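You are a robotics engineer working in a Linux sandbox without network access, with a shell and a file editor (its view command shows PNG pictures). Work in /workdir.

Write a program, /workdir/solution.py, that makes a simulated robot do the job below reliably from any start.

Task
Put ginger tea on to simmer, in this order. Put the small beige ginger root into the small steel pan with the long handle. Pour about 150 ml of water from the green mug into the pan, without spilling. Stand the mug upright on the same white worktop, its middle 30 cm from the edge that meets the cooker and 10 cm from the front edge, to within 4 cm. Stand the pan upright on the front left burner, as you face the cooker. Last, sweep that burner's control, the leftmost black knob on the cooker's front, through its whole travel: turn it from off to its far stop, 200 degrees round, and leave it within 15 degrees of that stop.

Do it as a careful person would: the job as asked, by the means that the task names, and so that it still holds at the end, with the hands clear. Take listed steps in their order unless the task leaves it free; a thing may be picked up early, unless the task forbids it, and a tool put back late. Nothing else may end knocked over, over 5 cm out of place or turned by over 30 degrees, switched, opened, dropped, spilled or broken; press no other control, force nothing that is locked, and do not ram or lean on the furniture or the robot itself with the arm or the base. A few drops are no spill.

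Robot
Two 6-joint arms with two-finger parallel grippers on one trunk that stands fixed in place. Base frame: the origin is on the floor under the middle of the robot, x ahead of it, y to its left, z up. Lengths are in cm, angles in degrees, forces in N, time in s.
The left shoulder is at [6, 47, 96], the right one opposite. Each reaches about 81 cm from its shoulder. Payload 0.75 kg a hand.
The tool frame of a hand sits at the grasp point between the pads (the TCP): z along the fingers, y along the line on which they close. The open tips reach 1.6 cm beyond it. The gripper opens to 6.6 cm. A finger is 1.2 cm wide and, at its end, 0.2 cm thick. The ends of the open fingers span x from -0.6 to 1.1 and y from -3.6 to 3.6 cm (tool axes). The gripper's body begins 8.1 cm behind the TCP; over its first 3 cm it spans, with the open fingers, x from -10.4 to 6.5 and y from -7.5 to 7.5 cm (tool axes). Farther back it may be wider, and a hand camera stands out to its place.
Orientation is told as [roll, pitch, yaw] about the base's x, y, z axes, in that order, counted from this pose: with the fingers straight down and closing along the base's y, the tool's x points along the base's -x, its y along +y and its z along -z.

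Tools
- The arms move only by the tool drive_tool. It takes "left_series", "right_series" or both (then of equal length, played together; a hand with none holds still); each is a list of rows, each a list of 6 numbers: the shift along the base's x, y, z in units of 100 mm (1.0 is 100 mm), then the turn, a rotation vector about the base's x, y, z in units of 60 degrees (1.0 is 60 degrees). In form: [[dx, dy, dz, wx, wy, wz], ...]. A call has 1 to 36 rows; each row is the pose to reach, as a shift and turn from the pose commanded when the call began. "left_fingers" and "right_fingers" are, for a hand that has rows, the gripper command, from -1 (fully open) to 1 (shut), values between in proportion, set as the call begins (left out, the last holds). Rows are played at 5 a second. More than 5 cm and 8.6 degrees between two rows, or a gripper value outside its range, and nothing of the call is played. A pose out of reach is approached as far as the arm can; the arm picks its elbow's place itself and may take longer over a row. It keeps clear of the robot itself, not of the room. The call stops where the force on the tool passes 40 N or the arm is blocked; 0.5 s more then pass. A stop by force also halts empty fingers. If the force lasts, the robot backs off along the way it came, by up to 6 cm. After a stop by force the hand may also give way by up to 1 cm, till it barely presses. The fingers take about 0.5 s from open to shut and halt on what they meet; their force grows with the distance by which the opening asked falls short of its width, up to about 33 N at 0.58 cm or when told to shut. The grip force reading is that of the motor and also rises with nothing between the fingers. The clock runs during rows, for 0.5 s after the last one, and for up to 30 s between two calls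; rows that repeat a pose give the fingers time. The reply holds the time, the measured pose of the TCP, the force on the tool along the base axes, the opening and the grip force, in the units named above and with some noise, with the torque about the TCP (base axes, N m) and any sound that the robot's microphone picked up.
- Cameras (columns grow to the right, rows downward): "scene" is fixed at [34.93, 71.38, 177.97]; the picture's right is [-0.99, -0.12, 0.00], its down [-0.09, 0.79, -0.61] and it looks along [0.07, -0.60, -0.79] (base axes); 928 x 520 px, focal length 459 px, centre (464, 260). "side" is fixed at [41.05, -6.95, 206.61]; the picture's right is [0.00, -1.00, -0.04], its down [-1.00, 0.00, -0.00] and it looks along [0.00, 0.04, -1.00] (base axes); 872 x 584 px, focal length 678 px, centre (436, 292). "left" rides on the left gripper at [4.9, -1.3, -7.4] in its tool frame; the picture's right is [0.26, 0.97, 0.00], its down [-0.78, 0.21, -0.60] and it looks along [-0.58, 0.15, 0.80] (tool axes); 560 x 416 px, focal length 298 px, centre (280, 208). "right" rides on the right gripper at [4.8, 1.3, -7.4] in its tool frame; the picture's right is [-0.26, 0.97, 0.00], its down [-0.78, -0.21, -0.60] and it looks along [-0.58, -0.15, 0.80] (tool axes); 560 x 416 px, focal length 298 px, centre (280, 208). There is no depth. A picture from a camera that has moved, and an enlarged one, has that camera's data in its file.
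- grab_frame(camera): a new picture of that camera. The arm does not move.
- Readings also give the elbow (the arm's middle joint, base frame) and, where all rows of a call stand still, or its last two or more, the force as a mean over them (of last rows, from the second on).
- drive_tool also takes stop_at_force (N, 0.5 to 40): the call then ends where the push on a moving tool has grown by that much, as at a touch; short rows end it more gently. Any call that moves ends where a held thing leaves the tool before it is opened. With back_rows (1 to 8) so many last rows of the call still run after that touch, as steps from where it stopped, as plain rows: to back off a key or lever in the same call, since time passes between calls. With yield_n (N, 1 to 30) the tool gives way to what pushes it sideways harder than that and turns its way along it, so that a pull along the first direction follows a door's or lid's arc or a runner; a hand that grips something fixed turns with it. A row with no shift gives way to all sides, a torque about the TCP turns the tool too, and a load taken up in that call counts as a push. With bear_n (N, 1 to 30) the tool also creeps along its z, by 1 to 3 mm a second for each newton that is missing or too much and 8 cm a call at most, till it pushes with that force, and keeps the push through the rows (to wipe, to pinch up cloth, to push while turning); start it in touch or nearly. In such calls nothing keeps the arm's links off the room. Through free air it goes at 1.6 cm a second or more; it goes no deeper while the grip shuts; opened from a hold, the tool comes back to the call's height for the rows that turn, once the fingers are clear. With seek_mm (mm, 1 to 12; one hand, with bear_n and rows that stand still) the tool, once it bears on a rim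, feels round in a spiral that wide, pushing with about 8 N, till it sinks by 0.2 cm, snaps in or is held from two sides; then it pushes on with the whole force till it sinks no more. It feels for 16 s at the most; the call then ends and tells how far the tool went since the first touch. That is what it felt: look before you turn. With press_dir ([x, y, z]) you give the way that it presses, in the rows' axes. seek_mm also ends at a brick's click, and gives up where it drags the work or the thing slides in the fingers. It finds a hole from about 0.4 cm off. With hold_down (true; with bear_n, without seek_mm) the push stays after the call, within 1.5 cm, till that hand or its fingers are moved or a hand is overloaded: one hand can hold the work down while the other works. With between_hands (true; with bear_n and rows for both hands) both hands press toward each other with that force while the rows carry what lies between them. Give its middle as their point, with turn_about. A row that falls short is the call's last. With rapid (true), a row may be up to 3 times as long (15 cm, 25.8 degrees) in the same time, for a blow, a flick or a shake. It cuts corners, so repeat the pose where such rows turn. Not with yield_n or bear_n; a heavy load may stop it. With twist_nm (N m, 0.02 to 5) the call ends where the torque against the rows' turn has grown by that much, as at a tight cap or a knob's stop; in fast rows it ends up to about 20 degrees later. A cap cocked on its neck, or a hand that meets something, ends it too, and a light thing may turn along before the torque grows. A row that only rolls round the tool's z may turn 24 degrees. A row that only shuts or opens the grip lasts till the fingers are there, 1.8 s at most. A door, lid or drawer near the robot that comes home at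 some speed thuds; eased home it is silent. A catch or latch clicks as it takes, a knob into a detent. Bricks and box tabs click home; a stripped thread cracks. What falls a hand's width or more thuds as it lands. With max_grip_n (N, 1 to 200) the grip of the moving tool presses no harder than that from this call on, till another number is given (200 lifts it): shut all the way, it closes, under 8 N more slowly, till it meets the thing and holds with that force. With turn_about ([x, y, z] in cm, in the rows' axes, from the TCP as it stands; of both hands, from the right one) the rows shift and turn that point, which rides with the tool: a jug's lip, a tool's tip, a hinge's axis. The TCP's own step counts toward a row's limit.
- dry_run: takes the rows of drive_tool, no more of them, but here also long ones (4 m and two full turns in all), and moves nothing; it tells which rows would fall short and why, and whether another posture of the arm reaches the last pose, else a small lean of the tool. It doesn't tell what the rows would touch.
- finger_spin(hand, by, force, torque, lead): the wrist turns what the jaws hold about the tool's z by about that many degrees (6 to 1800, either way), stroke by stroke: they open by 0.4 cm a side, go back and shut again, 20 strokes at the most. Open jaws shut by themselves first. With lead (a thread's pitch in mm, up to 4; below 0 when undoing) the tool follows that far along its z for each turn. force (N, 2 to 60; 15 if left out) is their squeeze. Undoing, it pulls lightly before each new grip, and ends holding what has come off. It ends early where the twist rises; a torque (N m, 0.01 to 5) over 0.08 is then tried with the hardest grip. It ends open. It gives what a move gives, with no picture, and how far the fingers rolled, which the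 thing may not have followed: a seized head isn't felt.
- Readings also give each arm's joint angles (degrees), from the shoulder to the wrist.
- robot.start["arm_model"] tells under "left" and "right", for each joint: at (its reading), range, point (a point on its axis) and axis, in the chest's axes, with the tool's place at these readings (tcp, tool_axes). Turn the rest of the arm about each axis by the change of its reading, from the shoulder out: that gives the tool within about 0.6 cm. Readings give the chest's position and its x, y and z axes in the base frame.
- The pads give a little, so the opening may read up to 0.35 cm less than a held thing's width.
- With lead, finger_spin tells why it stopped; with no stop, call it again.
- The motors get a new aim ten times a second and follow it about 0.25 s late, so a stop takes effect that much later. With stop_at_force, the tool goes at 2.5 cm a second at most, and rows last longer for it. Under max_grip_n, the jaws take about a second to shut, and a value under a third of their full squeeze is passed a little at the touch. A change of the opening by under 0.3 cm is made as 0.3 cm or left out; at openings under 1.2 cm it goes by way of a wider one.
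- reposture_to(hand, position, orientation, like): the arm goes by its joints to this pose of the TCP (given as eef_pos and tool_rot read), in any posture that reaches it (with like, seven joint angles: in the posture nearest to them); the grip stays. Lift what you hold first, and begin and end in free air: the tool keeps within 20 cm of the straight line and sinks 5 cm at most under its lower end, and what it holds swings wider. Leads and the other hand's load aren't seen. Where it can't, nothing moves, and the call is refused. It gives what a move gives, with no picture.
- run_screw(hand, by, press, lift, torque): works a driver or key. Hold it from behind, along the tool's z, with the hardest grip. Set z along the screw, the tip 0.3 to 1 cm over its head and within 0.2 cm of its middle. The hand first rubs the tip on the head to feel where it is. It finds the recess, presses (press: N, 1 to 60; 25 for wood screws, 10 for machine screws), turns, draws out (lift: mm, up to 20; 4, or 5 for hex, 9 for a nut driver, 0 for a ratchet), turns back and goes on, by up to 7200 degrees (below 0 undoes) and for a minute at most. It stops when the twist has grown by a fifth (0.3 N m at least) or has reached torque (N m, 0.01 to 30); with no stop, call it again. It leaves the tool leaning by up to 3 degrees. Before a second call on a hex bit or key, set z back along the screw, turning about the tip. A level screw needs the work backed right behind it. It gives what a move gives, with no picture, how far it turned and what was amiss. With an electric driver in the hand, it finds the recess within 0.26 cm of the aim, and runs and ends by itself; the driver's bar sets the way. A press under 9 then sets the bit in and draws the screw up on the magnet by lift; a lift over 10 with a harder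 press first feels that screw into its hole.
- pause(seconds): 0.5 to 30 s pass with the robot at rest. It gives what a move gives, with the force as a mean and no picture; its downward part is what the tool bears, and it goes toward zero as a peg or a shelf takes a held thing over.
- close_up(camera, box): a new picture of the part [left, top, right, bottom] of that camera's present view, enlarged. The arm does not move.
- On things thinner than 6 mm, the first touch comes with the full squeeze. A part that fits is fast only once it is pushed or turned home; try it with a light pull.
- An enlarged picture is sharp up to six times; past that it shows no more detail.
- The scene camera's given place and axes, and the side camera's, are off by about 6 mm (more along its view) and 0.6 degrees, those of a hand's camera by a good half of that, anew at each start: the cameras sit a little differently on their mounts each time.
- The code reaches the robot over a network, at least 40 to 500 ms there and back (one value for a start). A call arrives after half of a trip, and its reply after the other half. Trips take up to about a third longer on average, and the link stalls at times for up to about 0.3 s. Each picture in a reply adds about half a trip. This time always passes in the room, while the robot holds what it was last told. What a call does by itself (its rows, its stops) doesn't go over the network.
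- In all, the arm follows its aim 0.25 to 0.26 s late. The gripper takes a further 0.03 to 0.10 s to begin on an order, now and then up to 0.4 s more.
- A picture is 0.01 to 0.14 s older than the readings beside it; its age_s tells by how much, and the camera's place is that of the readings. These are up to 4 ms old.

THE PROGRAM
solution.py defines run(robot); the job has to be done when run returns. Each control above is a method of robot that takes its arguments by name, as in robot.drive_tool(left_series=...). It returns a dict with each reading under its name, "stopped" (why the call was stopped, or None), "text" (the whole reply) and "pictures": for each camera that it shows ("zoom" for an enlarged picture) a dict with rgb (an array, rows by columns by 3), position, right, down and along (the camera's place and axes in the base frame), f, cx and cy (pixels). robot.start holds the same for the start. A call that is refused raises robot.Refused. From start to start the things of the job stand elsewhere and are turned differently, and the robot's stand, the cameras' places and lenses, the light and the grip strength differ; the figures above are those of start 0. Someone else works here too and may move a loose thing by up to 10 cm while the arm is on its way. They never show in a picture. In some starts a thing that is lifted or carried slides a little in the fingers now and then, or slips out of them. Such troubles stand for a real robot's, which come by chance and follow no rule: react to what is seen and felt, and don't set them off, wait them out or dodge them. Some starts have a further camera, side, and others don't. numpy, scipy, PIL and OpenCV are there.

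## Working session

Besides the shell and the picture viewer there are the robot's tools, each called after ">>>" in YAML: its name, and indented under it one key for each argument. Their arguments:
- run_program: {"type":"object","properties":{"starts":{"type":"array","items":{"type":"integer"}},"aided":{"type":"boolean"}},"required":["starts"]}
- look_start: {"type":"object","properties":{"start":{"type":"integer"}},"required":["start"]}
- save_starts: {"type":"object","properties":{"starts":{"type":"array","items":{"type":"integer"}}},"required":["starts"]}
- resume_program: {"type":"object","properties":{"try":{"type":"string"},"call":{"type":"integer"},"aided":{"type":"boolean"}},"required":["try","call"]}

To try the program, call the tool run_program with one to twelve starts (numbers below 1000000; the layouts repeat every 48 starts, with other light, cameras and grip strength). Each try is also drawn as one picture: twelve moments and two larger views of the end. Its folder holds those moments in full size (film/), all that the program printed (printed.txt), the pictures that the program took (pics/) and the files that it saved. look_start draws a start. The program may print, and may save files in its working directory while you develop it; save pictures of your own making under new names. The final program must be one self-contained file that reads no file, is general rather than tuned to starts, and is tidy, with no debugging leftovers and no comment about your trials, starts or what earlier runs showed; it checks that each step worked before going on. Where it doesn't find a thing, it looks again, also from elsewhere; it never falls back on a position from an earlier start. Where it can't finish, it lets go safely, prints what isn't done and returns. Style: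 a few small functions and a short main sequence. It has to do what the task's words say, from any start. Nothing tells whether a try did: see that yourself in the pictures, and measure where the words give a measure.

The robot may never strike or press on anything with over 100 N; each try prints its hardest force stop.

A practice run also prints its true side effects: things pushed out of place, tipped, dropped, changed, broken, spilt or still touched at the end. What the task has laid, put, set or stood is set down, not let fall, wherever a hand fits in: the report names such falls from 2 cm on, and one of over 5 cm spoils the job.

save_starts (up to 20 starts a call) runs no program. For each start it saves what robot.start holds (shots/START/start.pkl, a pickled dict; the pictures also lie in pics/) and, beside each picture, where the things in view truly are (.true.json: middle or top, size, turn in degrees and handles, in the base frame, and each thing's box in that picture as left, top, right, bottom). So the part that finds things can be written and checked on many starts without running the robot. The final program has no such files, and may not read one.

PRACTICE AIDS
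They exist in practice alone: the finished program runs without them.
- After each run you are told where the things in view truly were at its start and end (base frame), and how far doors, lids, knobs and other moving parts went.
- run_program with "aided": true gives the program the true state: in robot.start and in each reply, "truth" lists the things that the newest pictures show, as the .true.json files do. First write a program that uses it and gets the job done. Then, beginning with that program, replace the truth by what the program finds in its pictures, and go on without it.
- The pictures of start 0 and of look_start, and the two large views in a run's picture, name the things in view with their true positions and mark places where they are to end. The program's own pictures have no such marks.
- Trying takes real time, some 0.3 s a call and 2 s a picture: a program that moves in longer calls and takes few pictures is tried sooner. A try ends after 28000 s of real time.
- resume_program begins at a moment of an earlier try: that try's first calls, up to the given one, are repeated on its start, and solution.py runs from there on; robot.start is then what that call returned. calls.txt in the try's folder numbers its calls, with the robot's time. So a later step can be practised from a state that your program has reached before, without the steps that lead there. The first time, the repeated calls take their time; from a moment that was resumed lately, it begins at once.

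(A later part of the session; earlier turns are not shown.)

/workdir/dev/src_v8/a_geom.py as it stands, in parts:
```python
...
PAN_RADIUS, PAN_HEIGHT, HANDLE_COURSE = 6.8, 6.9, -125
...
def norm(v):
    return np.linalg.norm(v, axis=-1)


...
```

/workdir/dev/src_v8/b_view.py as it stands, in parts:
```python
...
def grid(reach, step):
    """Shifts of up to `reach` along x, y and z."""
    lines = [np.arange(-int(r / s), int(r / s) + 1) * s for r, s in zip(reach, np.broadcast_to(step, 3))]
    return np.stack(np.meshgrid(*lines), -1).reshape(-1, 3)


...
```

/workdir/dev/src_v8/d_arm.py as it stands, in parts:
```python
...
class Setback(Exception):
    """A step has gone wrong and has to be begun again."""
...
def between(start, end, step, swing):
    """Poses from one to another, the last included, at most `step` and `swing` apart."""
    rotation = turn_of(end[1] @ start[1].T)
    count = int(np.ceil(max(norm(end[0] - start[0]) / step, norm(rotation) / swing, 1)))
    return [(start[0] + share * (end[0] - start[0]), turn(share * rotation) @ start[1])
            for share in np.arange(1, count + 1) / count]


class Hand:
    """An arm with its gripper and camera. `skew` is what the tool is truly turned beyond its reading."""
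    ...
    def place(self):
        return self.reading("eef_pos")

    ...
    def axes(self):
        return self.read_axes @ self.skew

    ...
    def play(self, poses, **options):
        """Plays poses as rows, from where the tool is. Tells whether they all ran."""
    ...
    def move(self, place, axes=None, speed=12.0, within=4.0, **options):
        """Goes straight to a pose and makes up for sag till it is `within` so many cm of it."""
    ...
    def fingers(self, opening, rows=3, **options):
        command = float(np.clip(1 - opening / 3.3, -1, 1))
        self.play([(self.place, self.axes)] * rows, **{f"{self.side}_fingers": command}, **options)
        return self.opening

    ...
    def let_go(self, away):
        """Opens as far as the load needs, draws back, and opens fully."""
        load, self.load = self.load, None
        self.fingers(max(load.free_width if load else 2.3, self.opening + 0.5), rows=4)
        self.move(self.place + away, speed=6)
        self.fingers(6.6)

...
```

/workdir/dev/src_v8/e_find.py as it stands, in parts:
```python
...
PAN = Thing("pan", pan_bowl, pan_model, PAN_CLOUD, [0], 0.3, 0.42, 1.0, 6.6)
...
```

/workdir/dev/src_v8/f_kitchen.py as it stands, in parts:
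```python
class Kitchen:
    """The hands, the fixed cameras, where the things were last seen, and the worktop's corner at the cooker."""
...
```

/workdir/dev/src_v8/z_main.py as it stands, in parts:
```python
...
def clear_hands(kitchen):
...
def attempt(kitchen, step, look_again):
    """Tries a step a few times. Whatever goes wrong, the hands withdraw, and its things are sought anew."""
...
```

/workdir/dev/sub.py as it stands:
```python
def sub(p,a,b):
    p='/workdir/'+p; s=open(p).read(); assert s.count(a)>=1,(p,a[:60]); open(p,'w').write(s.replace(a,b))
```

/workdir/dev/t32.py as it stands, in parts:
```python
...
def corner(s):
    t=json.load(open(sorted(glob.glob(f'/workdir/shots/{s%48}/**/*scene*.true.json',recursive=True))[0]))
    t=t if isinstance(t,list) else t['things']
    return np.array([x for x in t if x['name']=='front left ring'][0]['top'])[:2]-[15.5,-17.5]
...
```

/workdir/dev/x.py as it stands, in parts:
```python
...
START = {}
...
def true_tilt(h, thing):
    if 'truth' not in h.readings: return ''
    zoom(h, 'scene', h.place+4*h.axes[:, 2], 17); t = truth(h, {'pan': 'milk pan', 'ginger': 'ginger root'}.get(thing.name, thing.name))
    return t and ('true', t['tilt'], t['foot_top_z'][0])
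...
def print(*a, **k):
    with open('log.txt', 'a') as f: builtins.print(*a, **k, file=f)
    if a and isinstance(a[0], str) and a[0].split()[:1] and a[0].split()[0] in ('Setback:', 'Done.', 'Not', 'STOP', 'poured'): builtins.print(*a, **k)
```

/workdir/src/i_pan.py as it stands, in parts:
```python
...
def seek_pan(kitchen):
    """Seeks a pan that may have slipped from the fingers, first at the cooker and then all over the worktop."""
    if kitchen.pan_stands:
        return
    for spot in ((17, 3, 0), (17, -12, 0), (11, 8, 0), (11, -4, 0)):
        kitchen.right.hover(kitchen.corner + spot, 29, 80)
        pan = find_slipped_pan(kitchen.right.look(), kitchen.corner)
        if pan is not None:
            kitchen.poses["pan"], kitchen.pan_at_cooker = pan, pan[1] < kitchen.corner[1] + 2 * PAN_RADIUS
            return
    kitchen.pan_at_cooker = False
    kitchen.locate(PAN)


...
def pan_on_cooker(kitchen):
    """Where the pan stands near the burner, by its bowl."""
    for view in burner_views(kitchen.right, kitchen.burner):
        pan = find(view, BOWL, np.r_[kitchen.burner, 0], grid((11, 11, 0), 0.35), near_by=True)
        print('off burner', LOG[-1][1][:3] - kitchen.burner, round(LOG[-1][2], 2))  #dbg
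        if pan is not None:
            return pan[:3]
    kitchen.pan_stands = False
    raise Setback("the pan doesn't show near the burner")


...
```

>>> run_program:
  starts: [0,2,3,6,12,44]
  aided: true

```text
start 0: the program ran to its end; ended at 146 s after 79 calls; force stops 0; side effects: none; picture: runs/114_start0/film.png
truly, at the start (base frame, cm): ginger root middle [43.6, 0.8, 92.4], turned -80.0 degrees; milk pan middle [61.9, 1.9, 96.3], turned -125.0 degrees; mug middle [48.4, 12.9, 96.1], turned 150.0 degrees; left worktop top [54.0, 23.0, 91.4], turned -90.0 degrees; front left ring top [56.5, -26.5, 94.6], turned -90.0 degrees; front left knob middle [36.8, -22.9, 85.3], turned to 0.0 degrees (shut 0.0, open 200.0); back right knob middle [36.8, -60.0, 85.3], turned to 0.0 degrees (shut 0.0, open 200.0); back left knob middle [36.8, -34.0, 85.3], turned to 0.0 degrees (shut 0.0, open 200.0); front right knob middle [36.8, -71.1, 85.3], turned to 0.0 degrees (shut 0.0, open 200.0); burner cap middle [56.5, -67.5, 92.7], turned -90.0 degrees; burner cap middle [56.5, -26.5, 92.7], turned -90.0 degrees
truly, at the end (base frame, cm): ginger root middle [43.6, 0.8, 92.4], turned -80.0 degrees; milk pan middle [51.1, -32.3, 99.5], turned -125.0 degrees; mug middle [48.4, 12.9, 96.1], turned 150.0 degrees; left worktop top [54.0, 23.0, 91.4], turned -90.0 degrees; front left ring top [56.5, -26.5, 94.6], turned -90.0 degrees; front left knob middle [36.8, -22.9, 85.3], turned to 0.0 degrees (shut 0.0, open 200.0); back right knob middle [36.8, -60.0, 85.3], turned to 0.0 degrees (shut 0.0, open 200.0); back left knob middle [36.8, -34.0, 85.3], turned to 0.0 degrees (shut 0.0, open 200.0); front right knob middle [36.8,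 -71.1, 85.3], turned to 0.0 degrees (shut 0.0, open 200.0); burner cap middle [56.5, -67.5, 92.7], turned -90.0 degrees; burner cap middle [56.5, -26.5, 92.7], turned -90.0 degrees
truly, parts that move: front left knob turns from 0 (shut) to 200 (open) degrees: 0 at the start, 0 to 0 on the way, 0 at the end; back right knob turns from 0 (shut) to 200 (open) degrees: 0 at the start, 0 to 0 on the way, 0 at the end; back left knob turns from 0 (shut) to 200 (open) degrees: 0 at the start, 0 to 0 on the way, 0 at the end; front right knob turns from 0 (shut) to 200 (open) degrees: 0 at the start, 0 to 0 on the way, 0 at the end; utensil drawer slides from 0 (shut) to 400 (open) mm: 0 at the start, 0 to 0 on the way, 0 at the end
Setback: forced while held
True

start 2: the program ran to its end; ended at 91 s after 63 calls; force stops 0; side effects: none; picture: runs/114_start2/film.png
truly, at the start (base frame, cm): ginger root middle [38.5, -6.6, 92.4], turned 97.0 degrees; milk pan middle [56.9, -3.2, 96.3], turned -125.0 degrees; mug middle [43.5, 7.9, 96.1], turned 150.0 degrees; left worktop top [49.0, 18.0, 91.4], turned -90.0 degrees; front left ring top [51.5, -31.5, 94.6], turned -90.0 degrees; front left knob middle [31.8, -27.9, 85.3], turned to 0.0 degrees (shut 0.0, open 200.0); burner cap middle [51.5, -31.5, 92.7], turned -90.0 degrees; back left knob middle [31.8, -39.0, 85.3], turned to 0.0 degrees (shut 0.0, open 200.0)
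truly, at the end (base frame, cm): ginger root middle [38.5, -6.6, 92.4], turned 97.0 degrees; milk pan middle [46.8, -37.8, 99.5], turned -125.0 degrees; mug middle [43.5, 7.9, 96.1], turned 150.0 degrees; left worktop top [49.0, 18.0, 91.4], turned -90.0 degrees; front left ring top [51.5, -31.5, 94.6], turned -90.0 degrees; front left knob middle [31.8, -27.9, 85.3], turned to 0.0 degrees (shut 0.0, open 200.0); back left knob middle [31.8, -39.0, 85.3], turned to 0.0 degrees (shut 0.0, open 200.0); back right knob middle [31.8, -65.0, 85.3], turned to 0.0 degrees (shut 0.0, open 200.0); burner cap middle [51.5, -31.5, 92.7], turned -90.0 degrees; burner cap middle [51.5, -72.5, 92.7], turned -90.0 degrees; front right knob middle [31.8, -76.1, 85.3], turned to 0.0 degrees (shut 0.0, open 200.0); left hob grate middle [63.1, -34.4, 92.7], turned -90.0 degrees
truly, parts that move: front left knob turns from 0 (shut) to 200 (open) degrees: 0 at the start, 0 to 0 on the way, 0 at the end; back left knob turns from 0 (shut) to 200 (open) degrees: 0 at the start, 0 to 0 on the way, 0 at the end; back right knob turns from 0 (shut) to 200 (open) degrees: 0 at the start, 0 to 0 on the way, 0 at the end; front right knob turns from 0 (shut) to 200 (open) degrees: 0 at the start, 0 to 0 on the way, 0 at the end; utensil drawer slides from 0 (shut) to 400 (open) mm: 0 at the start, 0 to 0 on the way, 0 at the end
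Setback: forced before the grip
True

start 3: the program ran to its end; ended at 256 s after 180 calls; force stops 0; side effects: none; picture: runs/114_start3/film.png
truly, at the start (base frame, cm): ginger root middle [39.0, 11.7, 92.4], turned -78.0 degrees; milk pan middle [56.9, 16.9, 96.3], turned -125.0 degrees; mug middle [43.4, 27.9, 96.1], turned 150.0 degrees; left worktop top [49.0, 38.0, 91.4], turned -90.0 degrees; front left ring top [51.5, -11.5, 94.6], turned -90.0 degrees; front left knob middle [31.8, -7.9, 85.3], turned to 0.0 degrees (shut 0.0, open 200.0); back right knob middle [31.8, -45.0, 85.3], turned to 0.0 degrees (shut 0.0, open 200.0); front right knob middle [31.8, -56.1, 85.3], turned to 0.0 degrees (shut 0.0, open 200.0); burner cap middle [51.5, -52.5, 92.7], turned -90.0 degrees; right hob grate middle [63.2, -49.6, 92.7], turned -90.0 degrees; back left knob middle [31.8, -19.0, 85.3], turned to 0.0 degrees (shut 0.0, open 200.0); pink gerbera middle [76.2, 13.6, 115.6], turned -90.0 degrees
truly, at the end (base frame, cm): ginger root middle [39.0, 11.7, 92.4], turned -78.0 degrees; milk pan middle [46.3, -18.2, 99.5], turned -127.0 degrees; mug middle [43.4, 27.9, 96.1], turned 150.0 degrees; left worktop top [49.0, 38.0, 91.4], turned -90.0 degrees; front left ring top [51.5, -11.5, 94.6], turned -90.0 degrees; front left knob middle [31.8, -7.9, 85.3], turned to 0.0 degrees (shut 0.0, open 200.0); back right knob middle [31.8, -45.0, 85.3], turned to 0.0 degrees (shut 0.0, open 200.0); front right knob middle [31.8, -56.1, 85.3], turned to 0.0 degrees (shut 0.0, open 200.0); burner cap middle [51.5, -52.5, 92.7], turned -90.0 degrees; right hob grate middle [63.2, -49.6, 92.7], turned -90.0 degrees; back left knob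 middle [31.8, -19.0, 85.3], turned to 0.0 degrees (shut 0.0, open 200.0)
truly, parts that move: front left knob turns from 0 (shut) to 200 (open) degrees: 0 at the start, 0 to 0 on the way, 0 at the end; back right knob turns from 0 (shut) to 200 (open) degrees: 0 at the start, 0 to 0 on the way, 0 at the end; front right knob turns from 0 (shut) to 200 (open) degrees: 0 at the start, 0 to 0 on the way, 0 at the end; back left knob turns from 0 (shut) to 200 (open) degrees: 0 at the start, 0 to 0 on the way, 0 at the end; utensil drawer slides from 0 (shut) to 400 (open) mm: 0 at the start, 0 to 0 on the way, 0 at the end; oven dial turns from 0 (shut) to 260 (open) degrees: 0 at the start, 0 to 0 on the way, 0 at the end
Setback: forced on the grate
Setback: the pan isn't between the fingers
Setback: the pan isn't between the fingers
Setback: the pan isn't between the fingers
Setback: the pan's handle isn't before the fingers
Setback: the pan isn't between the fingers
False

start 6: the program ran to its end; ended at 291 s after 189 calls; force stops 0; side effects: milk pan was dropped, not set down; picture: runs/114_start6/film.png
truly, at the start (base frame, cm): ginger root middle [34.6, -10.2, 92.4], turned 92.0 degrees; milk pan middle [51.9, -8.2, 96.3], turned -125.0 degrees; mug middle [38.4, 2.9, 96.1], turned 150.0 degrees; left worktop top [44.0, 13.0, 91.4], turned -90.0 degrees; front left ring top [46.5, -36.5, 94.6], turned -90.0 degrees; front left knob middle [26.8, -32.9, 85.3], turned to 0.0 degrees (shut 0.0, open 200.0); burner cap middle [46.5, -36.5, 92.7], turned -90.0 degrees; pink gerbera middle [71.2, -11.4, 115.6], turned -90.0 degrees; back left knob middle [26.8, -44.0, 85.3], turned to 0.0 degrees (shut 0.0, open 200.0)
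truly, at the end (base frame, cm): ginger root middle [34.6, -10.2, 92.4], turned 92.0 degrees; milk pan middle [34.7, -48.1, 100.5], turned -131.0 degrees; mug middle [38.4, 2.9, 96.1], turned 150.0 degrees; left worktop top [44.0, 13.0, 91.4], turned -90.0 degrees; front left ring top [46.5, -36.5, 94.6], turned -90.0 degrees; front left knob middle [26.8, -32.9, 85.3], turned to 0.0 degrees (shut 0.0, open 200.0); back left knob middle [26.8, -44.0, 85.3], turned to 0.0 degrees (shut 0.0, open 200.0); burner cap middle [46.5, -36.5, 92.7], turned -90.0 degrees; left hob grate middle [58.1, -39.4, 92.7], turned -90.0 degrees; back right knob middle [26.8, -70.0, 85.3], turned to 0.0 degrees (shut 0.0, open 200.0); burner cap middle [46.5, -77.5, 92.7], turned -90.0 degrees
truly, parts that move: front left knob turns from 0 (shut) to 200 (open) degrees: 0 at the start, 0 to 0 on the way, 0 at the end; back left knob turns from 0 (shut) to 200 (open) degrees: 0 at the start, 0 to 0 on the way, 0 at the end; back right knob turns from 0 (shut) to 200 (open) degrees: 0 at the start, 0 to 0 on the way, 0 at the end; utensil drawer slides from 0 (shut) to 400 (open) mm: 0 at the start, 0 to 0 on the way, 0 at the end; front right knob turns from 0 (shut) to 200 (open) degrees: 0 at the start, 0 to 0 on the way, 0 at the end
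Setback: forced on the grate
STOP stopped in row 9 (right hand): the held thing left the tool; the commanded 
Setback: the pan isn't between the fingers
Setback: the pan wasn't found
Setback: the pan wasn't found
Setback: the pan wasn't found
Setback: the pan wasn't found
False

start 12: the program ran to its end; ended at 100 s after 63 calls; force stops 0; side effects: none; picture: runs/114_start12/film.png
truly, at the start (base frame, cm): ginger root middle [33.8, 6.8, 92.4], turned 82.0 degrees; milk pan middle [51.9, 11.9, 96.3], turned -125.0 degrees; mug middle [38.4, 22.9, 96.1], turned 150.0 degrees; left worktop top [44.0, 33.0, 91.4], turned -90.0 degrees; front left ring top [46.5, -16.5, 94.6], turned -90.0 degrees; front left knob middle [26.8, -12.9, 85.3], turned to 0.0 degrees (shut 0.0, open 200.0); burner cap middle [46.5, -57.5, 92.7], turned -90.0 degrees; back right knob middle [26.8, -50.0, 85.3], turned to 0.0 degrees (shut 0.0, open 200.0); front right knob middle [26.8, -61.1, 85.3], turned to 0.0 degrees (shut 0.0, open 200.0); right hob grate middle [58.2, -54.6, 92.7], turned -90.0 degrees; back left knob middle [26.8, -24.0, 85.3], turned to 0.0 degrees (shut 0.0, open 200.0); burner cap middle [46.5, -16.5, 92.7], turned -90.0 degrees; left hob grate middle [58.2, -19.4, 92.7], turned -90.0 degrees; pink gerbera middle [71.2, 8.6, 115.6], turned -90.0 degrees; apple middle [65.5, 25.2, 97.5], turned -104.0 degrees
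truly, at the end (base frame, cm): ginger root middle [33.8, 6.8, 92.4], turned 82.0 degrees; milk pan middle [42.0, -22.3, 99.5], turned -127.0 degrees; mug middle [38.4, 22.9, 96.1], turned 150.0 degrees; left worktop top [44.0, 33.0, 91.4], turned -90.0 degrees; front left ring top [46.5, -16.5, 94.6], turned -90.0 degrees; front left knob middle [26.8, -12.9, 85.3], turned to 0.0 degrees (shut 0.0, open 200.0); back right knob middle [26.8, -50.0, 85.3], turned to 0.0 degrees (shut 0.0, open 200.0); burner cap middle [46.5, -57.5, 92.7], turned -90.0 degrees; front right knob middle [26.8, -61.1, 85.3], turned to 0.0 degrees (shut 0.0, open 200.0); right hob grate middle [58.2, -54.6, 92.7], turned -90.0 degrees; back left knob middle [26.8, -24.0, 85.3], turned to 0.0 degrees (shut 0.0, open 200.0); orange middle [64.9, 39.8, 98.0], turned -54.0 degrees; burner cap middle [46.5, -16.5, 92.7], turned -90.0 degrees
truly, parts that move: front left knob turns from 0 (shut) to 200 (open) degrees: 0 at the start, 0 to 0 on the way, 0 at the end; back right knob turns from 0 (shut) to 200 (open) degrees: 0 at the start, 0 to 0 on the way, 0 at the end; front right knob turns from 0 (shut) to 200 (open) degrees: 0 at the start, 0 to 0 on the way, 0 at the end; back left knob turns from 0 (shut) to 200 (open) degrees: 0 at the start, 0 to 0 on the way, 0 at the end; utensil drawer slides from 0 (shut) to 400 (open) mm: 0 at the start, 0 to 0 on the way, 0 at the end
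Setback: forced before the grip
True

start 44: the program ran to its end; ended at 137 s after 85 calls; force stops 0; side effects: none; picture: runs/114_start44/film.png
truly, at the start (base frame, cm): ginger root middle [39.4, 4.0, 92.4], turned 102.0 degrees; milk pan middle [56.9, 11.9, 96.3], turned -125.0 degrees; mug middle [43.4, 22.9, 96.1], turned 150.0 degrees; left worktop top [49.0, 33.0, 91.4], turned -90.0 degrees; front left ring top [51.5, -16.5, 94.6], turned -90.0 degrees; front left knob middle [31.8, -12.9, 85.3], turned to 0.0 degrees (shut 0.0, open 200.0); back right knob middle [31.8, -50.0, 85.3], turned to 0.0 degrees (shut 0.0, open 200.0); burner cap middle [51.5, -57.5, 92.7], turned -90.0 degrees; front right knob middle [31.8, -61.1, 85.3], turned to 0.0 degrees (shut 0.0, open 200.0); back left knob middle [31.8, -24.0, 85.3], turned to 0.0 degrees (shut 0.0, open 200.0); right hob grate middle [63.2, -54.6, 92.7], turned -90.0 degrees; burner cap middle [51.5, -16.5, 92.7], turned -90.0 degrees
truly, at the end (base frame, cm): ginger root middle [39.4, 4.0, 92.4], turned 102.0 degrees; milk pan middle [46.5, -22.4, 99.5], turned -126.0 degrees; mug middle [43.4, 22.9, 96.1], turned 150.0 degrees; left worktop top [49.0, 33.0, 91.4], turned -90.0 degrees; front left ring top [51.5, -16.5, 94.6], turned -90.0 degrees; front left knob middle [31.8, -12.9, 85.3], turned to 0.0 degrees (shut 0.0, open 200.0); back right knob middle [31.8, -50.0, 85.3], turned to 0.0 degrees (shut 0.0, open 200.0); front right knob middle [31.8, -61.1, 85.3], turned to 0.0 degrees (shut 0.0, open 200.0); burner cap middle [51.5, -57.5, 92.7], turned -90.0 degrees; back left knob middle [31.8, -24.0, 85.3], turned to 0.0 degrees (shut 0.0, open 200.0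); right hob grate middle [63.2, -54.6, 92.7], turned -90.0 degrees; burner cap middle [51.5, -16.5, 92.7], turned -90.0 degrees
truly, parts that move: front left knob turns from 0 (shut) to 200 (open) degrees: 0 at the start, 0 to 0 on the way, 0 at the end; back right knob turns from 0 (shut) to 200 (open) degrees: 0 at the start, 0 to 0 on the way, 0 at the end; front right knob turns from 0 (shut) to 200 (open) degrees: 0 at the start, 0 to 0 on the way, 0 at the end; back left knob turns from 0 (shut) to 200 (open) degrees: 0 at the start, 0 to 0 on the way, 0 at the end; utensil drawer slides from 0 (shut) to 400 (open) mm: 0 at the start, 0 to 0 on the way, 0 at the end
Setback: forced while held
True
```

```bash
cd /workdir && cp dev/final_v8.py solution.py; for s in 0 2 3 6 12 44; do echo "== $s"; grep -v -E '^(near|corner|over|further|folded|burner|at handle)' runs/114_start$s/log.txt | cut -c1-130 | sed -E "s/^(grip|lifted) t .* w ([0-9.]+) .*/\1 w \2/" | sed -n '/Setback/,$p' | head -24; done
```

```text
== 0
Setback: forced while held
slipped [  22.86   13.     91.65 -124.36    0.41   -0.24] 0.59
handle [1.09 0.05 0.87] 0.34
grip w 2.31
('true', 2, 91.3)
lifted w 2.1
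('true', 5, 104.1)
down ('true', 0, 94.5)
off burner [-0.49 -0.03  0.95] 0.69
== 2
Setback: forced before the grip
slipped [  25.09   15.48   91.63 -125.31    0.03   -0.73] 0.66
inspect pan [  61.34    2.75   91.04 -125.06] 0.49 [-0.36 -0.29 -1.88]
handle [ 0.47 -0.63  0.73] 0.53
grip w 2.32
('true', 1, 91.4)
lifted w 2.09
('true', 5, 103.1)
down ('true', 1, 94.5)
off burner [ 0.   -0.28  0.35] 0.68
== 3
Setback: forced on the grate
slipped [  15.04  -18.29   94.27 -127.93   -0.31   -0.07] 0.32
slipped [ 14.77 -18.48  94.35 -95.77   0.14   0.08] 0.6
handle [ 0.75 -0.86  1.16] 0.31
Setback: the pan isn't between the fingers
slipped [ 14.48 -18.23  94.45 -88.24   0.51  -0.91] 0.29
slipped [ 14.77 -18.47  94.35 -95.75  -0.01  -0.04] 0.6
handle [0.75 1.33 1.45] 0.24
Setback: the pan isn't between the fingers
slipped [  14.59  -18.18   94.43 -119.43    0.47   -0.94] 0.29
slipped [ 14.63 -18.43  94.37 -95.75  -0.12   0.19] 0.61
handle [-0.76 -0.66  0.65] 0.22
handle [-0.54 -0.35  0.1 ] 0.24
Setback: the pan isn't between the fingers
slipped [  14.73  -18.21   94.39 -124.32    0.06   -0.59] 0.33
slipped [ 14.66 -18.46  94.35 -95.86  -0.16  -0.17] 0.56
handle [1.09 1.27 1.17] 0.22
handle [0.19 0.96 1.  ] 0.2
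handle [-1.19 -0.77  0.  ] 0.22
Setback: the pan's handle isn't before the fingers
slipped [  14.3   -18.17   94.55 -104.86    0.98   -0.89] 0.28
slipped [ 14.79 -18.5   94.34 -95.92   0.06  -0.06] 0.6
handle [0.3  1.31 1.22] 0.21
handle [-1.17 -1.39  1.35] 0.22
== 6
Setback: forced on the grate
slipped [  21.59   -8.23   94.96 -172.83   -0.77    0.28] 0.25
slipped [  14.75  -18.98   94.58 -123.63    0.45    0.41] 0.68
handle [-1.28 -0.37 -0.23] 0.41
grip w 2.23
('true', 2, 94.5)
STOP stopped in row 9 (right hand): the held thing left the tool; the commanded 
Setback: the pan isn't between the fingers
slipped [  19.2    -7.95   94.47 -122.48    1.43   -1.31] 0.3
slipped [  26.83  -11.29   94.7  -104.24   -1.43   -1.67] 0.33
slipped [  17.78   -7.88   93.98 -141.58   -1.38    0.63] 0.2
slipped [  9.67  -9.88  94.82 -75.27   0.27   0.51] 0.19
locate [('pan', array([33.28, -0.83, 91.4 , 95.65]), 0.2)]
locate [('pan', array([  37.06,    1.93,   91.4 , -100.87]), 0.13)]
locate [('pan', array([ 65.49,  -3.25,  91.4 , 120.77]), 0.27)]
locate [('pan', array([64.89,  3.39, 91.4 , 22.9 ]), 0.26)]
locate [('pan', array([67.76,  9.23, 91.4 , 42.11]), 0.25)]
Setback: the pan wasn't found
slipped [  18.9    -7.75   94.55 -120.02    1.61   -1.21] 0.29
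slipped [  28.15    1.29   92.17 -110.3   -10.74    0.57] 0.32
slipped [  17.46   -7.42   94.33 -138.86    1.56    0.72] 0.22
slipped [ 10.27  -9.92  94.95 -78.45   0.08  -0.11] 0.2
locate [('pan', array([62.97, 16.8 , 91.4 , 19.05]), 0.13)]
locate [('pan', array([  37.09,    1.61,   91.4 , -100.89]), 0.13)]
== 12
Setback: forced before the grip
slipped [  25.69   17.51   91.56 -125.29   -0.12   -0.45] 0.7
inspect pan [  56.61   17.75   92.27 -125.63] 0.62 [0.17 0.39 4.78]
handle [ 0.66 -0.11 -0.51] 0.52
grip w 2.35
('true', 1, 91.4)
lifted w 2.07
('true', 9, 102.2)
down ('true', 3, 94.3)
off burner [0.91 0.01 0.23] 0.69
== 44
Setback: forced while held
slipped [  21.04   10.99   91.46 -125.32    0.05   -0.09] 0.57
handle [ 1.16 -0.47  0.84] 0.28
grip w 2.34
('true', 1, 91.4)
lifted w 2.13
('true', 5, 102.1)
down ('true', 1, 94.5)
off burner [0.13 0.07 0.48] 0.67
```

```bash
cd /workdir/dev && cat > ed.py <<'EOF'
from sub import sub
sub('src/i_pan.py','''    """Seeks a pan that may have slipped from the fingers, first at the cooker and then all over the worktop."""
''','''    """Seeks a pan that may have slipped from the fingers, first at the cooker and then all over the worktop.

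    One that stands on the grate isn't lifted again.
    """
''')
sub('src/i_pan.py','''            kitchen.poses["pan"], kitchen.pan_at_cooker = pan, pan[1] < kitchen.corner[1] + 2 * PAN_RADIUS
''','''            kitchen.poses["pan"], aside = pan, pan[1] - kitchen.corner[1]
            kitchen.pan_stands, kitchen.pan_at_cooker = aside < -5, aside < 2 * PAN_RADIUS
''')
sub('src/i_pan.py','grid((11, 11, 0), 0.35), near_by=True)','grid((11, 13, 0), 0.35), near_by=True)')
EOF
python3 ed.py && cat > e51.py <<'EOF'

_set_down = Hand.set_down
KITCHEN = []
def dropping(self, place, axes):
    if self.load is PAN and not hasattr(self, 'dropped'):
        self.dropped = 1
        c = KITCHEN[0].corner
        plan = {(41, -9): (2, 9.5), (31, 1): (1, 6), (36, -14): (3, 8), (31, -19): 1, (36, 6): (2.5, 11), (36, 1): -2, (31, -9): 4}
        want = plan[min(plan, key=lambda p: norm(c[:2] - p))]
        if isinstance(want, tuple):
            _set_down(self, place + [*want, 0], axes)
            self.let_go(-10 * self.axes[:, 2])
        else:
            poses = between((self.place, self.axes), (np.r_[place[:2], self.place[2]], axes), 1.6, 5)
            part = [p for p in poses if p[0][1] + 12.7 - 3 > want + c[1]]
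            if part: self.play(part)
            self.move(np.r_[self.place[:2], place[2] + 2.0], speed=5, stop_at_force=35)
            self.load = None
            self.fingers(6.6, rows=4); self.move(self.place - 9 * self.axes[:, 2], speed=8)
        builtins.print('let go for', want); print(true_tilt(self, PAN))
        raise Setback("forced: the pan isn't between the fingers")
    _set_down(self, place, axes)
Hand.set_down = dropping
def run(robot):
    START.update(robot.start)
    kitchen = Kitchen(robot); KITCHEN.append(kitchen)
    attempt(kitchen, Kitchen.survey, None)
    attempt(kitchen, put_ginger, Kitchen.locate_vessels)
    attempt(kitchen, add_water, Kitchen.locate_vessels)
    builtins.print(attempt(kitchen, put_pan, seek_pan))
    clear_hands(kitchen)
EOF
cd .. && dev/mk.sh src/z_main.py dev/e51.py
```

```text
built
```

>>> run_program:
  starts: [0,2,3,6,24,44]
  aided: true

```text
start 0: the program ran to its end; ended at 550 s after 334 calls; force stops 0; side effects: spilled 36 ml or g; something was spilt; ginger root was let fall 2 cm into its place; picture: runs/115_start0/film.png
truly, at the start (base frame, cm): ginger root middle [43.6, 0.8, 92.4], turned -80.0 degrees; milk pan middle [61.9, 1.9, 96.3], turned -125.0 degrees; mug middle [48.4, 12.9, 96.1], turned 150.0 degrees; left worktop top [54.0, 23.0, 91.4], turned -90.0 degrees; front left ring top [56.5, -26.5, 94.6], turned -90.0 degrees; front left knob middle [36.8, -22.9, 85.3], turned to 0.0 degrees (shut 0.0, open 200.0); back right knob middle [36.8, -60.0, 85.3], turned to 0.0 degrees (shut 0.0, open 200.0); back left knob middle [36.8, -34.0, 85.3], turned to 0.0 degrees (shut 0.0, open 200.0); front right knob middle [36.8, -71.1, 85.3], turned to 0.0 degrees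 (shut 0.0, open 200.0); burner cap middle [56.5, -67.5, 92.7], turned -90.0 degrees; burner cap middle [56.5, -26.5, 92.7], turned -90.0 degrees
truly, at the end (base frame, cm): milk pan middle [47.0, -25.2, 95.7], turned -126.0 degrees; mug middle [50.5, 21.2, 96.1], turned 162.0 degrees; left worktop top [54.0, 23.0, 91.4], turned -90.0 degrees; front left ring top [56.5, -26.5, 94.6], turned -90.0 degrees; front left knob middle [36.8, -22.9, 85.3], turned to 0.0 degrees (shut 0.0, open 200.0); back right knob middle [36.8, -60.0, 85.3], turned to 0.0 degrees (shut 0.0, open 200.0); back left knob middle [36.8, -34.0, 85.3], turned to 0.0 degrees (shut 0.0, open 200.0); front right knob middle [36.8, -71.1, 85.3], turned to 0.0 degrees (shut 0.0, open 200.0); burner cap middle [56.5, -67.5, 92.7], turned -90.0 degrees; burner cap middle [56.6, -26.5, 92.8], turned -90.0 degrees
truly, parts that move: front left knob turns from 0 (shut) to 200 (open) degrees: 0 at the start, 0 to 0 on the way, 0 at the end; back right knob turns from 0 (shut) to 200 (open) degrees: 0 at the start, 0 to 0 on the way, 0 at the end; back left knob turns from 0 (shut) to 200 (open) degrees: 0 at the start, 0 to 0 on the way, 0 at the end; front right knob turns from 0 (shut) to 200 (open) degrees: 0 at the start, 0 to 0 on the way, 0 at the end; utensil drawer slides from 0 (shut) to 400 (open) mm: 0 at the start, 0 to 0 on the way, 0 at the end
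poured 147.8200621671072
let go for (2, 9.5)
Setback: forced: the pan isn't between the fingers
Setback: the pan doesn't show near the burner
Setback: the pan wasn't found
Setback: the pan wasn't found
Setback: the pan wasn't found
Setback: the pan wasn't found
False

start 2: the program ran to its end; ended at 456 s after 360 calls; force stops 0; side effects: spilled 6 ml or g; something was spilt; picture: runs/115_start2/film.png
truly, at the start (base frame, cm): ginger root middle [38.5, -6.6, 92.4], turned 97.0 degrees; milk pan middle [56.9, -3.2, 96.3], turned -125.0 degrees; mug middle [43.5, 7.9, 96.1], turned 150.0 degrees; left worktop top [49.0, 18.0, 91.4], turned -90.0 degrees; front left ring top [51.5, -31.5, 94.6], turned -90.0 degrees; front left knob middle [31.8, -27.9, 85.3], turned to 0.0 degrees (shut 0.0, open 200.0); burner cap middle [51.5, -31.5, 92.7], turned -90.0 degrees; back left knob middle [31.8, -39.0, 85.3], turned to 0.0 degrees (shut 0.0, open 200.0)
truly, at the end (base frame, cm): ginger root middle [55.5, -24.3, 93.0], turned 114.0 degrees; milk pan middle [52.0, -28.0, 95.4], turned -143.0 degrees; mug middle [46.0, 16.0, 96.1], turned 158.0 degrees; left worktop top [49.0, 18.0, 91.4], turned -90.0 degrees; front left ring top [51.9, -31.2, 94.6], turned -90.0 degrees; front left knob middle [31.8, -27.9, 85.3], turned to 0.0 degrees (shut 0.0, open 200.0); back left knob middle [31.8, -39.0, 85.3], turned to 0.0 degrees (shut 0.0, open 200.0); back right knob middle [31.8, -65.0, 85.3], turned to 0.0 degrees (shut 0.0, open 200.0); burner cap middle [51.5, -31.5, 92.8], turned -90.0 degrees; burner cap middle [51.5, -72.5, 92.7], turned -90.0 degrees; front right knob middle [31.8, -76.1, 85.3], turned to 0.0 degrees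 (shut 0.0, open 200.0); left hob grate middle [63.5, -34.1, 92.7], turned -90.0 degrees
truly, parts that move: front left knob turns from 0 (shut) to 200 (open) degrees: 0 at the start, 0 to 0 on the way, 0 at the end; back left knob turns from 0 (shut) to 200 (open) degrees: 0 at the start, 0 to 0 on the way, 0 at the end; back right knob turns from 0 (shut) to 200 (open) degrees: 0 at the start, 0 to 0 on the way, 0 at the end; front right knob turns from 0 (shut) to 200 (open) degrees: 0 at the start, 0 to 0 on the way, 0 at the end; utensil drawer slides from 0 (shut) to 400 (open) mm: 0 at the start, 0 to 0 on the way, 0 at the end
poured 151.41652894223031
let go for (3, 8)
Setback: forced: the pan isn't between the fingers
Setback: the pan doesn't stand on the burner's middle
True

start 3: the program ran to its end; ended at 460 s after 356 calls; force stops 3, the hardest at 40 N; side effects: none; picture: runs/115_start3/film.png
truly, at the start (base frame, cm): ginger root middle [39.0, 11.7, 92.4], turned -78.0 degrees; milk pan middle [56.9, 16.9, 96.3], turned -125.0 degrees; mug middle [43.4, 27.9, 96.1], turned 150.0 degrees; left worktop top [49.0, 38.0, 91.4], turned -90.0 degrees; front left ring top [51.5, -11.5, 94.6], turned -90.0 degrees; front left knob middle [31.8, -7.9, 85.3], turned to 0.0 degrees (shut 0.0, open 200.0); back right knob middle [31.8, -45.0, 85.3], turned to 0.0 degrees (shut 0.0, open 200.0); front right knob middle [31.8, -56.1, 85.3], turned to 0.0 degrees (shut 0.0, open 200.0); burner cap middle [51.5, -52.5, 92.7], turned -90.0 degrees; right hob grate middle [63.2, -49.6, 92.7], turned -90.0 degrees; back left knob middle [31.8, -19.0, 85.3], turned to 0.0 degrees (shut 0.0, open 200.0); pink gerbera middle [76.2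, 13.6, 115.6], turned -90.0 degrees
truly, at the end (base frame, cm): ginger root middle [59.0, -4.1, 93.4], turned -1.0 degrees; milk pan middle [55.7, -11.8, 98.3], turned -103.0 degrees; mug middle [45.3, 35.3, 96.1], turned 165.0 degrees; left worktop top [49.0, 38.0, 91.4], turned -90.0 degrees; front left ring top [51.5, -11.5, 94.6], turned -90.0 degrees; front left knob middle [31.8, -7.9, 85.3], turned to 0.0 degrees (shut 0.0, open 200.0); back right knob middle [31.8, -45.0, 85.3], turned to 0.0 degrees (shut 0.0, open 200.0); front right knob middle [31.8, -56.1, 85.3], turned to 0.0 degrees (shut 0.0, open 200.0); burner cap middle [51.5, -52.5, 92.7], turned -90.0 degrees; right hob grate middle [63.2, -49.6, 92.7], turned -90.0 degrees; back left knob middle [31.8, -19.0, 85.3], turned to 0.0 degrees (shut 0.0, open 200.0)
truly, parts that move: front left knob turns from 0 (shut) to 200 (open) degrees: 0 at the start, 0 to 0 on the way, 0 at the end; back right knob turns from 0 (shut) to 200 (open) degrees: 0 at the start, 0 to 0 on the way, 0 at the end; front right knob turns from 0 (shut) to 200 (open) degrees: 0 at the start, 0 to 0 on the way, 0 at the end; back left knob turns from 0 (shut) to 200 (open) degrees: 0 at the start, 0 to 0 on the way, 0 at the end; utensil drawer slides from 0 (shut) to 400 (open) mm: 0 at the start, 0 to 0 on the way, 0 at the end
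poured 150.71648232698413
let go for (2.5, 11)
Setback: forced: the pan isn't between the fingers
STOP stopped in row 2 (right hand): the force on the tool passed its limit at 40
STOP stopped in row 2 (right hand): the force on the tool passed its limit at 40
STOP stopped in row 3 (right hand): the force on the tool passed its limit at 40
Setback: the right arm is blocked
Setback: the pan doesn't stand on the burner's middle
True

start 6: the program ran to its end; ended at 351 s after 224 calls; force stops 0; side effects: none; picture: runs/115_start6/film.png
truly, at the start (base frame, cm): ginger root middle [34.6, -10.2, 92.4], turned 92.0 degrees; milk pan middle [51.9, -8.2, 96.3], turned -125.0 degrees; mug middle [38.4, 2.9, 96.1], turned 150.0 degrees; left worktop top [44.0, 13.0, 91.4], turned -90.0 degrees; front left ring top [46.5, -36.5, 94.6], turned -90.0 degrees; front left knob middle [26.8, -32.9, 85.3], turned to 0.0 degrees (shut 0.0, open 200.0); burner cap middle [46.5, -36.5, 92.7], turned -90.0 degrees; pink gerbera middle [71.2, -11.4, 115.6], turned -90.0 degrees; back left knob middle [26.8, -44.0, 85.3], turned to 0.0 degrees (shut 0.0, open 200.0)
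truly, at the end (base frame, cm): ginger root middle [49.7, -32.4, 96.1], turned 138.0 degrees; milk pan middle [42.5, -42.1, 99.5], turned -120.0 degrees; mug middle [40.8, 14.3, 96.1], turned 122.0 degrees; left worktop top [44.0, 13.0, 91.4], turned -90.0 degrees; front left ring top [46.4, -36.9, 94.6], turned -90.0 degrees; front left knob middle [26.8, -32.9, 85.3], turned to 0.0 degrees (shut 0.0, open 200.0); back left knob middle [26.8, -44.0, 85.3], turned to 0.0 degrees (shut 0.0, open 200.0); burner cap middle [46.5, -36.5, 92.7], turned -90.0 degrees; left hob grate middle [58.0, -39.6, 92.7], turned -90.0 degrees; back right knob middle [26.8, -70.0, 85.3], turned to 0.0 degrees (shut 0.0, open 200.0); burner cap middle [46.5, -77.5, 92.7], turned -90.0 degrees
truly, parts that move: front left knob turns from 0 (shut) to 200 (open) degrees: 0 at the start, 0 to 0 on the way, 0 at the end; back left knob turns from 0 (shut) to 200 (open) degrees: 0 at the start, 0 to 0 on the way, 0 at the end; back right knob turns from 0 (shut) to 200 (open) degrees: 0 at the start, 0 to 0 on the way, 0 at the end; utensil drawer slides from 0 (shut) to 400 (open) mm: 0 at the start, 0 to 0 on the way, 0 at the end; front right knob turns from 0 (shut) to 200 (open) degrees: 0 at the start, 0 to 0 on the way, 0 at the end
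poured 147.2206241654246
let go for 1
Setback: forced: the pan isn't between the fingers
True

start 24: the program ran to its end; ended at 304 s after 189 calls; force stops 0; side effects: none; picture: runs/115_start24/film.png
truly, at the start (base frame, cm): ginger root middle [33.2, -3.3, 92.4], turned -86.0 degrees; milk pan middle [51.9, 1.9, 96.3], turned -125.0 degrees; mug middle [38.4, 12.9, 96.1], turned 150.0 degrees; left worktop top [44.0, 23.0, 91.4], turned -90.0 degrees; front left ring top [46.5, -26.5, 94.6], turned -90.0 degrees; front left knob middle [26.8, -22.9, 85.3], turned to 0.0 degrees (shut 0.0, open 200.0); back left knob middle [26.8, -34.0, 85.3], turned to 0.0 degrees (shut 0.0, open 200.0); back right knob middle [26.8, -60.0, 85.3], turned to 0.0 degrees (shut 0.0, open 200.0); burner cap middle [46.5, -26.5, 92.7], turned -90.0 degrees; burner cap middle [46.5, -67.5, 92.7], turned -90.0 degrees; left hob grate middle [58.2, -29.4, 92.7], turned -90.0 degrees; right hob grate middle [58.2, -64.6, 92.7], turned -90.0 degrees; front right knob middle [26.8, -71.1, 85.3], turned to 0.0 degrees (shut 0.0, open 200.0); orange middle [64.9, 29.8, 98.0], turned -54.0 degrees; orange middle [70.2, 35.9, 99.2], turned -110.0 degrees
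truly, at the end (base frame, cm): ginger root middle [49.5, -22.8, 96.2], turned -35.0 degrees; milk pan middle [41.9, -32.4, 99.5], turned -127.0 degrees; mug middle [40.9, 22.2, 96.1], turned 150.0 degrees; left worktop top [44.0, 23.0, 91.4], turned -90.0 degrees; front left ring top [46.5, -26.5, 94.6], turned -90.0 degrees; front left knob middle [26.8, -22.9, 85.3], turned to 0.0 degrees (shut 0.0, open 200.0); back right knob middle [26.8, -60.0, 85.3], turned to 0.0 degrees (shut 0.0, open 200.0); back left knob middle [26.8, -34.0, 85.3], turned to 0.0 degrees (shut 0.0, open 200.0); burner cap middle [46.5, -67.5, 92.7], turned -90.0 degrees; burner cap middle [46.5, -26.5, 92.7], turned -90.0 degrees; front right knob middle [26.8, -71.1, 85.3], turned to 0.0 degrees (shut 0.0, open 200.0); right hob grate middle [58.2, -64.6, 92.7], turned -90.0 degrees; left hob grate middle [58.2, -29.3, 92.7], turned -90.0 degrees
truly, parts that move: front left knob turns from 0 (shut) to 200 (open) degrees: 0 at the start, 0 to 0 on the way, 0 at the end; back left knob turns from 0 (shut) to 200 (open) degrees: 0 at the start, 0 to 0 on the way, 0 at the end; back right knob turns from 0 (shut) to 200 (open) degrees: 0 at the start, 0 to 0 on the way, 0 at the end; front right knob turns from 0 (shut) to 200 (open) degrees: 0 at the start, 0 to 0 on the way, 0 at the end; utensil drawer slides from 0 (shut) to 400 (open) mm: 0 at the start, 0 to 0 on the way, 0 at the end
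poured 150.7450969788024
let go for 4
Setback: forced: the pan isn't between the fingers
True

start 44: the program ran to its end; ended at 421 s after 277 calls; force stops 0; side effects: spilled 12 ml or g; something was spilt; picture: runs/115_start44/film.png
truly, at the start (base frame, cm): ginger root middle [39.4, 4.0, 92.4], turned 102.0 degrees; milk pan middle [56.9, 11.9, 96.3], turned -125.0 degrees; mug middle [43.4, 22.9, 96.1], turned 150.0 degrees; left worktop top [49.0, 33.0, 91.4], turned -90.0 degrees; front left ring top [51.5, -16.5, 94.6], turned -90.0 degrees; front left knob middle [31.8, -12.9, 85.3], turned to 0.0 degrees (shut 0.0, open 200.0); back right knob middle [31.8, -50.0, 85.3], turned to 0.0 degrees (shut 0.0, open 200.0); burner cap middle [51.5, -57.5, 92.7], turned -90.0 degrees; front right knob middle [31.8, -61.1, 85.3], turned to 0.0 degrees (shut 0.0, open 200.0); back left knob middle [31.8, -24.0, 85.3], turned to 0.0 degrees (shut 0.0, open 200.0); right hob grate middle [63.2, -54.6, 92.7], turned -90.0 degrees; burner cap middle [51.5, -16.5, 92.7], turned -90.0 degrees
truly, at the end (base frame, cm): ginger root middle [52.4, -11.2, 96.1], turned 170.0 degrees; milk pan middle [46.8, -21.6, 99.5], turned -126.0 degrees; mug middle [45.0, 30.6, 96.1], turned 167.0 degrees; left worktop top [49.0, 33.0, 91.4], turned -90.0 degrees; front left ring top [51.5, -16.5, 94.6], turned -90.0 degrees; front left knob middle [31.8, -12.9, 85.3], turned to 0.0 degrees (shut 0.0, open 200.0); back right knob middle [31.8, -50.0, 85.3], turned to 0.0 degrees (shut 0.0, open 200.0); front right knob middle [31.8, -61.1, 85.3], turned to 0.0 degrees (shut 0.0, open 200.0); burner cap middle [51.5, -57.5, 92.7], turned -90.0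 degrees; back left knob middle [31.8, -24.0, 85.3], turned to 0.0 degrees (shut 0.0, open 200.0); right hob grate middle [63.2, -54.6, 92.7], turned -90.0 degrees; burner cap middle [51.5, -16.5, 92.7], turned -90.0 degrees
truly, parts that move: front left knob turns from 0 (shut) to 200 (open) degrees: 0 at the start, 0 to 0 on the way, 0 at the end; back right knob turns from 0 (shut) to 200 (open) degrees: 0 at the start, 0 to 0 on the way, 0 at the end; front right knob turns from 0 (shut) to 200 (open) degrees: 0 at the start, 0 to 0 on the way, 0 at the end; back left knob turns from 0 (shut) to 200 (open) degrees: 0 at the start, 0 to 0 on the way, 0 at the end; utensil drawer slides from 0 (shut) to 400 (open) mm: 0 at the start, 0 to 0 on the way, 0 at the end
poured 149.11887333911375
let go for -2
Setback: forced: the pan isn't between the fingers
Setback: the pan isn't between the fingers
Setback: the pan isn't between the fingers
True
```

```bash
cd /workdir && cp dev/final_v8.py solution.py; for s in 0 2 3 6 24 44; do echo "== $s"; grep -v -E '^(near|corner|over|further|folded|burner|at handle|locate)' runs/115_start$s/log.txt | cut -c1-110 | sed -E "s/^(grip|lifted) t .* w ([0-9.]+) .*/\1 w \2/" | sed -n '/forced/,$p' | head -18; done
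```

```text
== 0
Setback: forced: the pan isn't between the fingers
slipped [  17.23   -8.12   95.16 -125.1     0.01   -1.59] 0.49
off burner [1.46 9.11 1.04] 0.67
off burner [ -1.24 -10.51   0.09] 0.24
off burner [ 9.31  5.74 -0.83] 0.26
off burner [-3.9   7.62 -0.47] 0.26
Setback: the pan doesn't show near the burner
slipped [  14.81   -8.99   94.9  -105.2    -0.55    0.39] 0.21
slipped [  23.02   -3.89   93.45 -161.48  -18.43   -0.46] 0.26
slipped [  11.67   -7.67   94.89 -104.      2.07   -0.74] 0.22
slipped [  9.55 -11.94  95.7  -88.52   0.51   0.47] 0.26
Setback: the pan wasn't found
slipped [  14.96   -9.01   95.01 -103.42   -0.6    -0.35] 0.19
slipped [  23.34   -3.7    93.37 -161.36  -16.86    0.53] 0.25
slipped [  15.28   -2.63   93.36 -160.49  -21.25   -0.77] 0.2
slipped [   8.87  -10.49   94.69 -164.23   -1.35   -0.33] 0.32
Setback: the pan wasn't found
slipped [  15.94   -2.94   92.93 -172.    -18.24    1.24] 0.2
== 2
Setback: forced: the pan isn't between the fingers
slipped [  18.93   -9.18   95.25 -135.31   -1.05    0.31] 0.27
slipped [  20.98  -10.63   94.47 -141.33    3.52    0.51] 0.44
slipped [  16.57   -9.91   94.22 -126.91    0.82    2.  ] 0.23
slipped [  21.21  -11.04   94.3  -143.97    1.01   -0.29] 0.52
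off burner [6.21 7.41 0.75] 0.35
off burner [ 1.47 -9.96  0.01] 0.29
off burner [ 4.52  7.03 -0.16] 0.29
Setback: the pan doesn't stand on the burner's middle
off burner [ 0.13 -1.02  0.5 ] 0.19
off burner [-0.39 -7.41 -0.02] 0.3
off burner [4.35 7.04 0.35] 0.28
off burner [-3.84 -1.32 -0.03] 0.21
off burner [  0.7  -10.08   0.01] 0.32
off burner [4.43 7.1  0.6 ] 0.28
off burner [-1.95 -1.41 -0.45] 0.18
off burner [ 0.85 -2.37 -0.28] 0.26
== 3
Setback: forced: the pan isn't between the fingers
slipped [  18.14   -7.52   93.96 -133.16    1.16   -1.56] 0.51
off burner [ 2.69  9.68 -0.18] 0.63
off burner [ 4.5   5.71 -0.13] 0.58
STOP stopped in row 2 (right hand): the force on the tool passed its limit at 40
STOP stopped in row 2 (right hand): the force on the tool passed its limit at 40
STOP stopped in row 3 (right hand): the force on the tool passed its limit at 40
Setback: the right arm is blocked
off burner [ 5.2   5.89 -0.22] 0.56
off burner [7.01 5.68 0.72] 0.3
off burner [2.28 2.66 0.22] 0.25
Setback: the pan doesn't stand on the burner's middle
off burner [1.29 6.18 0.04] 0.31
off burner [ 0.41 -1.31  0.66] 0.23
== 6
Setback: forced: the pan isn't between the fingers
slipped [  16.18    2.05   91.96 -116.41   -8.22   -0.02] 0.53
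handle [-0.87 -0.99 -0.49] 0.39
grip w 2.42
('true', 9, 90.9)
lifted w 2.01
('true', 6, 105.9)
down ('true', 3, 94.2)
off burner [-2.97  0.92  0.07] 0.68
off burner [0.34 0.44 0.09] 0.62
== 24
Setback: forced: the pan isn't between the fingers
slipped [  18.44    5.44   91.44 -118.7    -1.93    0.4 ] 0.48
handle [ 1.11 -0.59 -0.02] 0.3
grip w 2.45
('true', 2, 91.3)
lifted w 2.23
('true', 10, 101.0)
down ('true', 0, 94.5)
off burner [ 0.6  -0.11  0.31] 0.65
== 44
Setback: forced: the pan isn't between the fingers
slipped [  16.93    0.97   93.34 -130.5   -17.62   -0.1 ] 0.56
handle [0.13 1.45 0.23] 0.26
grip w 1.01
('true', 19, 90.1)
Setback: the pan isn't between the fingers
slipped [  16.76    1.12   93.35 -131.14  -17.31   -0.15] 0.55
handle [0.08 1.56 0.11] 0.28
Setback: the pan isn't between the fingers
slipped [  16.61    1.33   93.34 -133.01  -16.97   -0.05] 0.56
handle [ 0.93 -0.84  1.09] 0.39
grip w 2.26
('true', 18, 90.1)
lifted w 2.18
('true', 10, 105.8)
down ('true', 2, 94.4)
off burner [-1.91  1.37  0.57] 0.62
off burner [0.42 0.64 0.65] 0.59
```

```bash
cd /workdir; grep -H '^off burner' runs/0[5-9]*_start*/log.txt runs/10[0-3]*_start*/log.txt runs/11[24]*_start*/log.txt 2>/dev/null | python3 -c "
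import sys,re,numpy as np
R=[]
for l in sys.stdin:
    f,t=l.split(':',1); v=[float(x) for x in re.findall(r'-?\d+\.?\d*',t)]
    R.append((v[-1],np.hypot(v[0],v[1]),f.split('/')[1]))
R.sort(); print(len(R)); print([(s,round(d,1),f) for s,d,f in R[:12]]); print(np.percentile([r[0] for r in R],[5,25,50,95])); print(sorted([(round(d,1),s,f) for s,d,f in R])[-10:])"
```

```text
111
[(0.31, np.float64(4.7), '052_start60'), (0.31, np.float64(5.8), '080_start2'), (0.51, np.float64(2.9), '075_start144'), (0.52, np.float64(8.3), '080_start2'), (0.54, np.float64(1.5), '067_start166'), (0.54, np.float64(1.8), '080_start144'), (0.55, np.float64(1.5), '082_start4819'), (0.55, np.float64(2.2), '088_start14441'), (0.55, np.float64(2.3), '088_start14427'), (0.56, np.float64(0.2), '100_start33636'), (0.56, np.float64(0.6), '082_start4821'), (0.56, np.float64(1.0), '082_start4834')]
[0.545 0.58  0.6   0.68 ]
[(np.float64(3.6), 0.58, '055_start60'), (np.float64(3.6), 0.6, '053_start60'), (np.float64(3.6), 0.68, '112_start0'), (np.float64(3.7), 0.57, '052_start60'), (np.float64(3.7), 0.59, '080_start6'), (np.float64(4.4), 0.57, '085_start9644'), (np.float64(4.5), 0.56, '080_start2'), (np.float64(4.7), 0.31, '052_start60'), (np.float64(5.8), 0.31, '080_start2'), (np.float64(8.3), 0.52, '080_start2')]
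```

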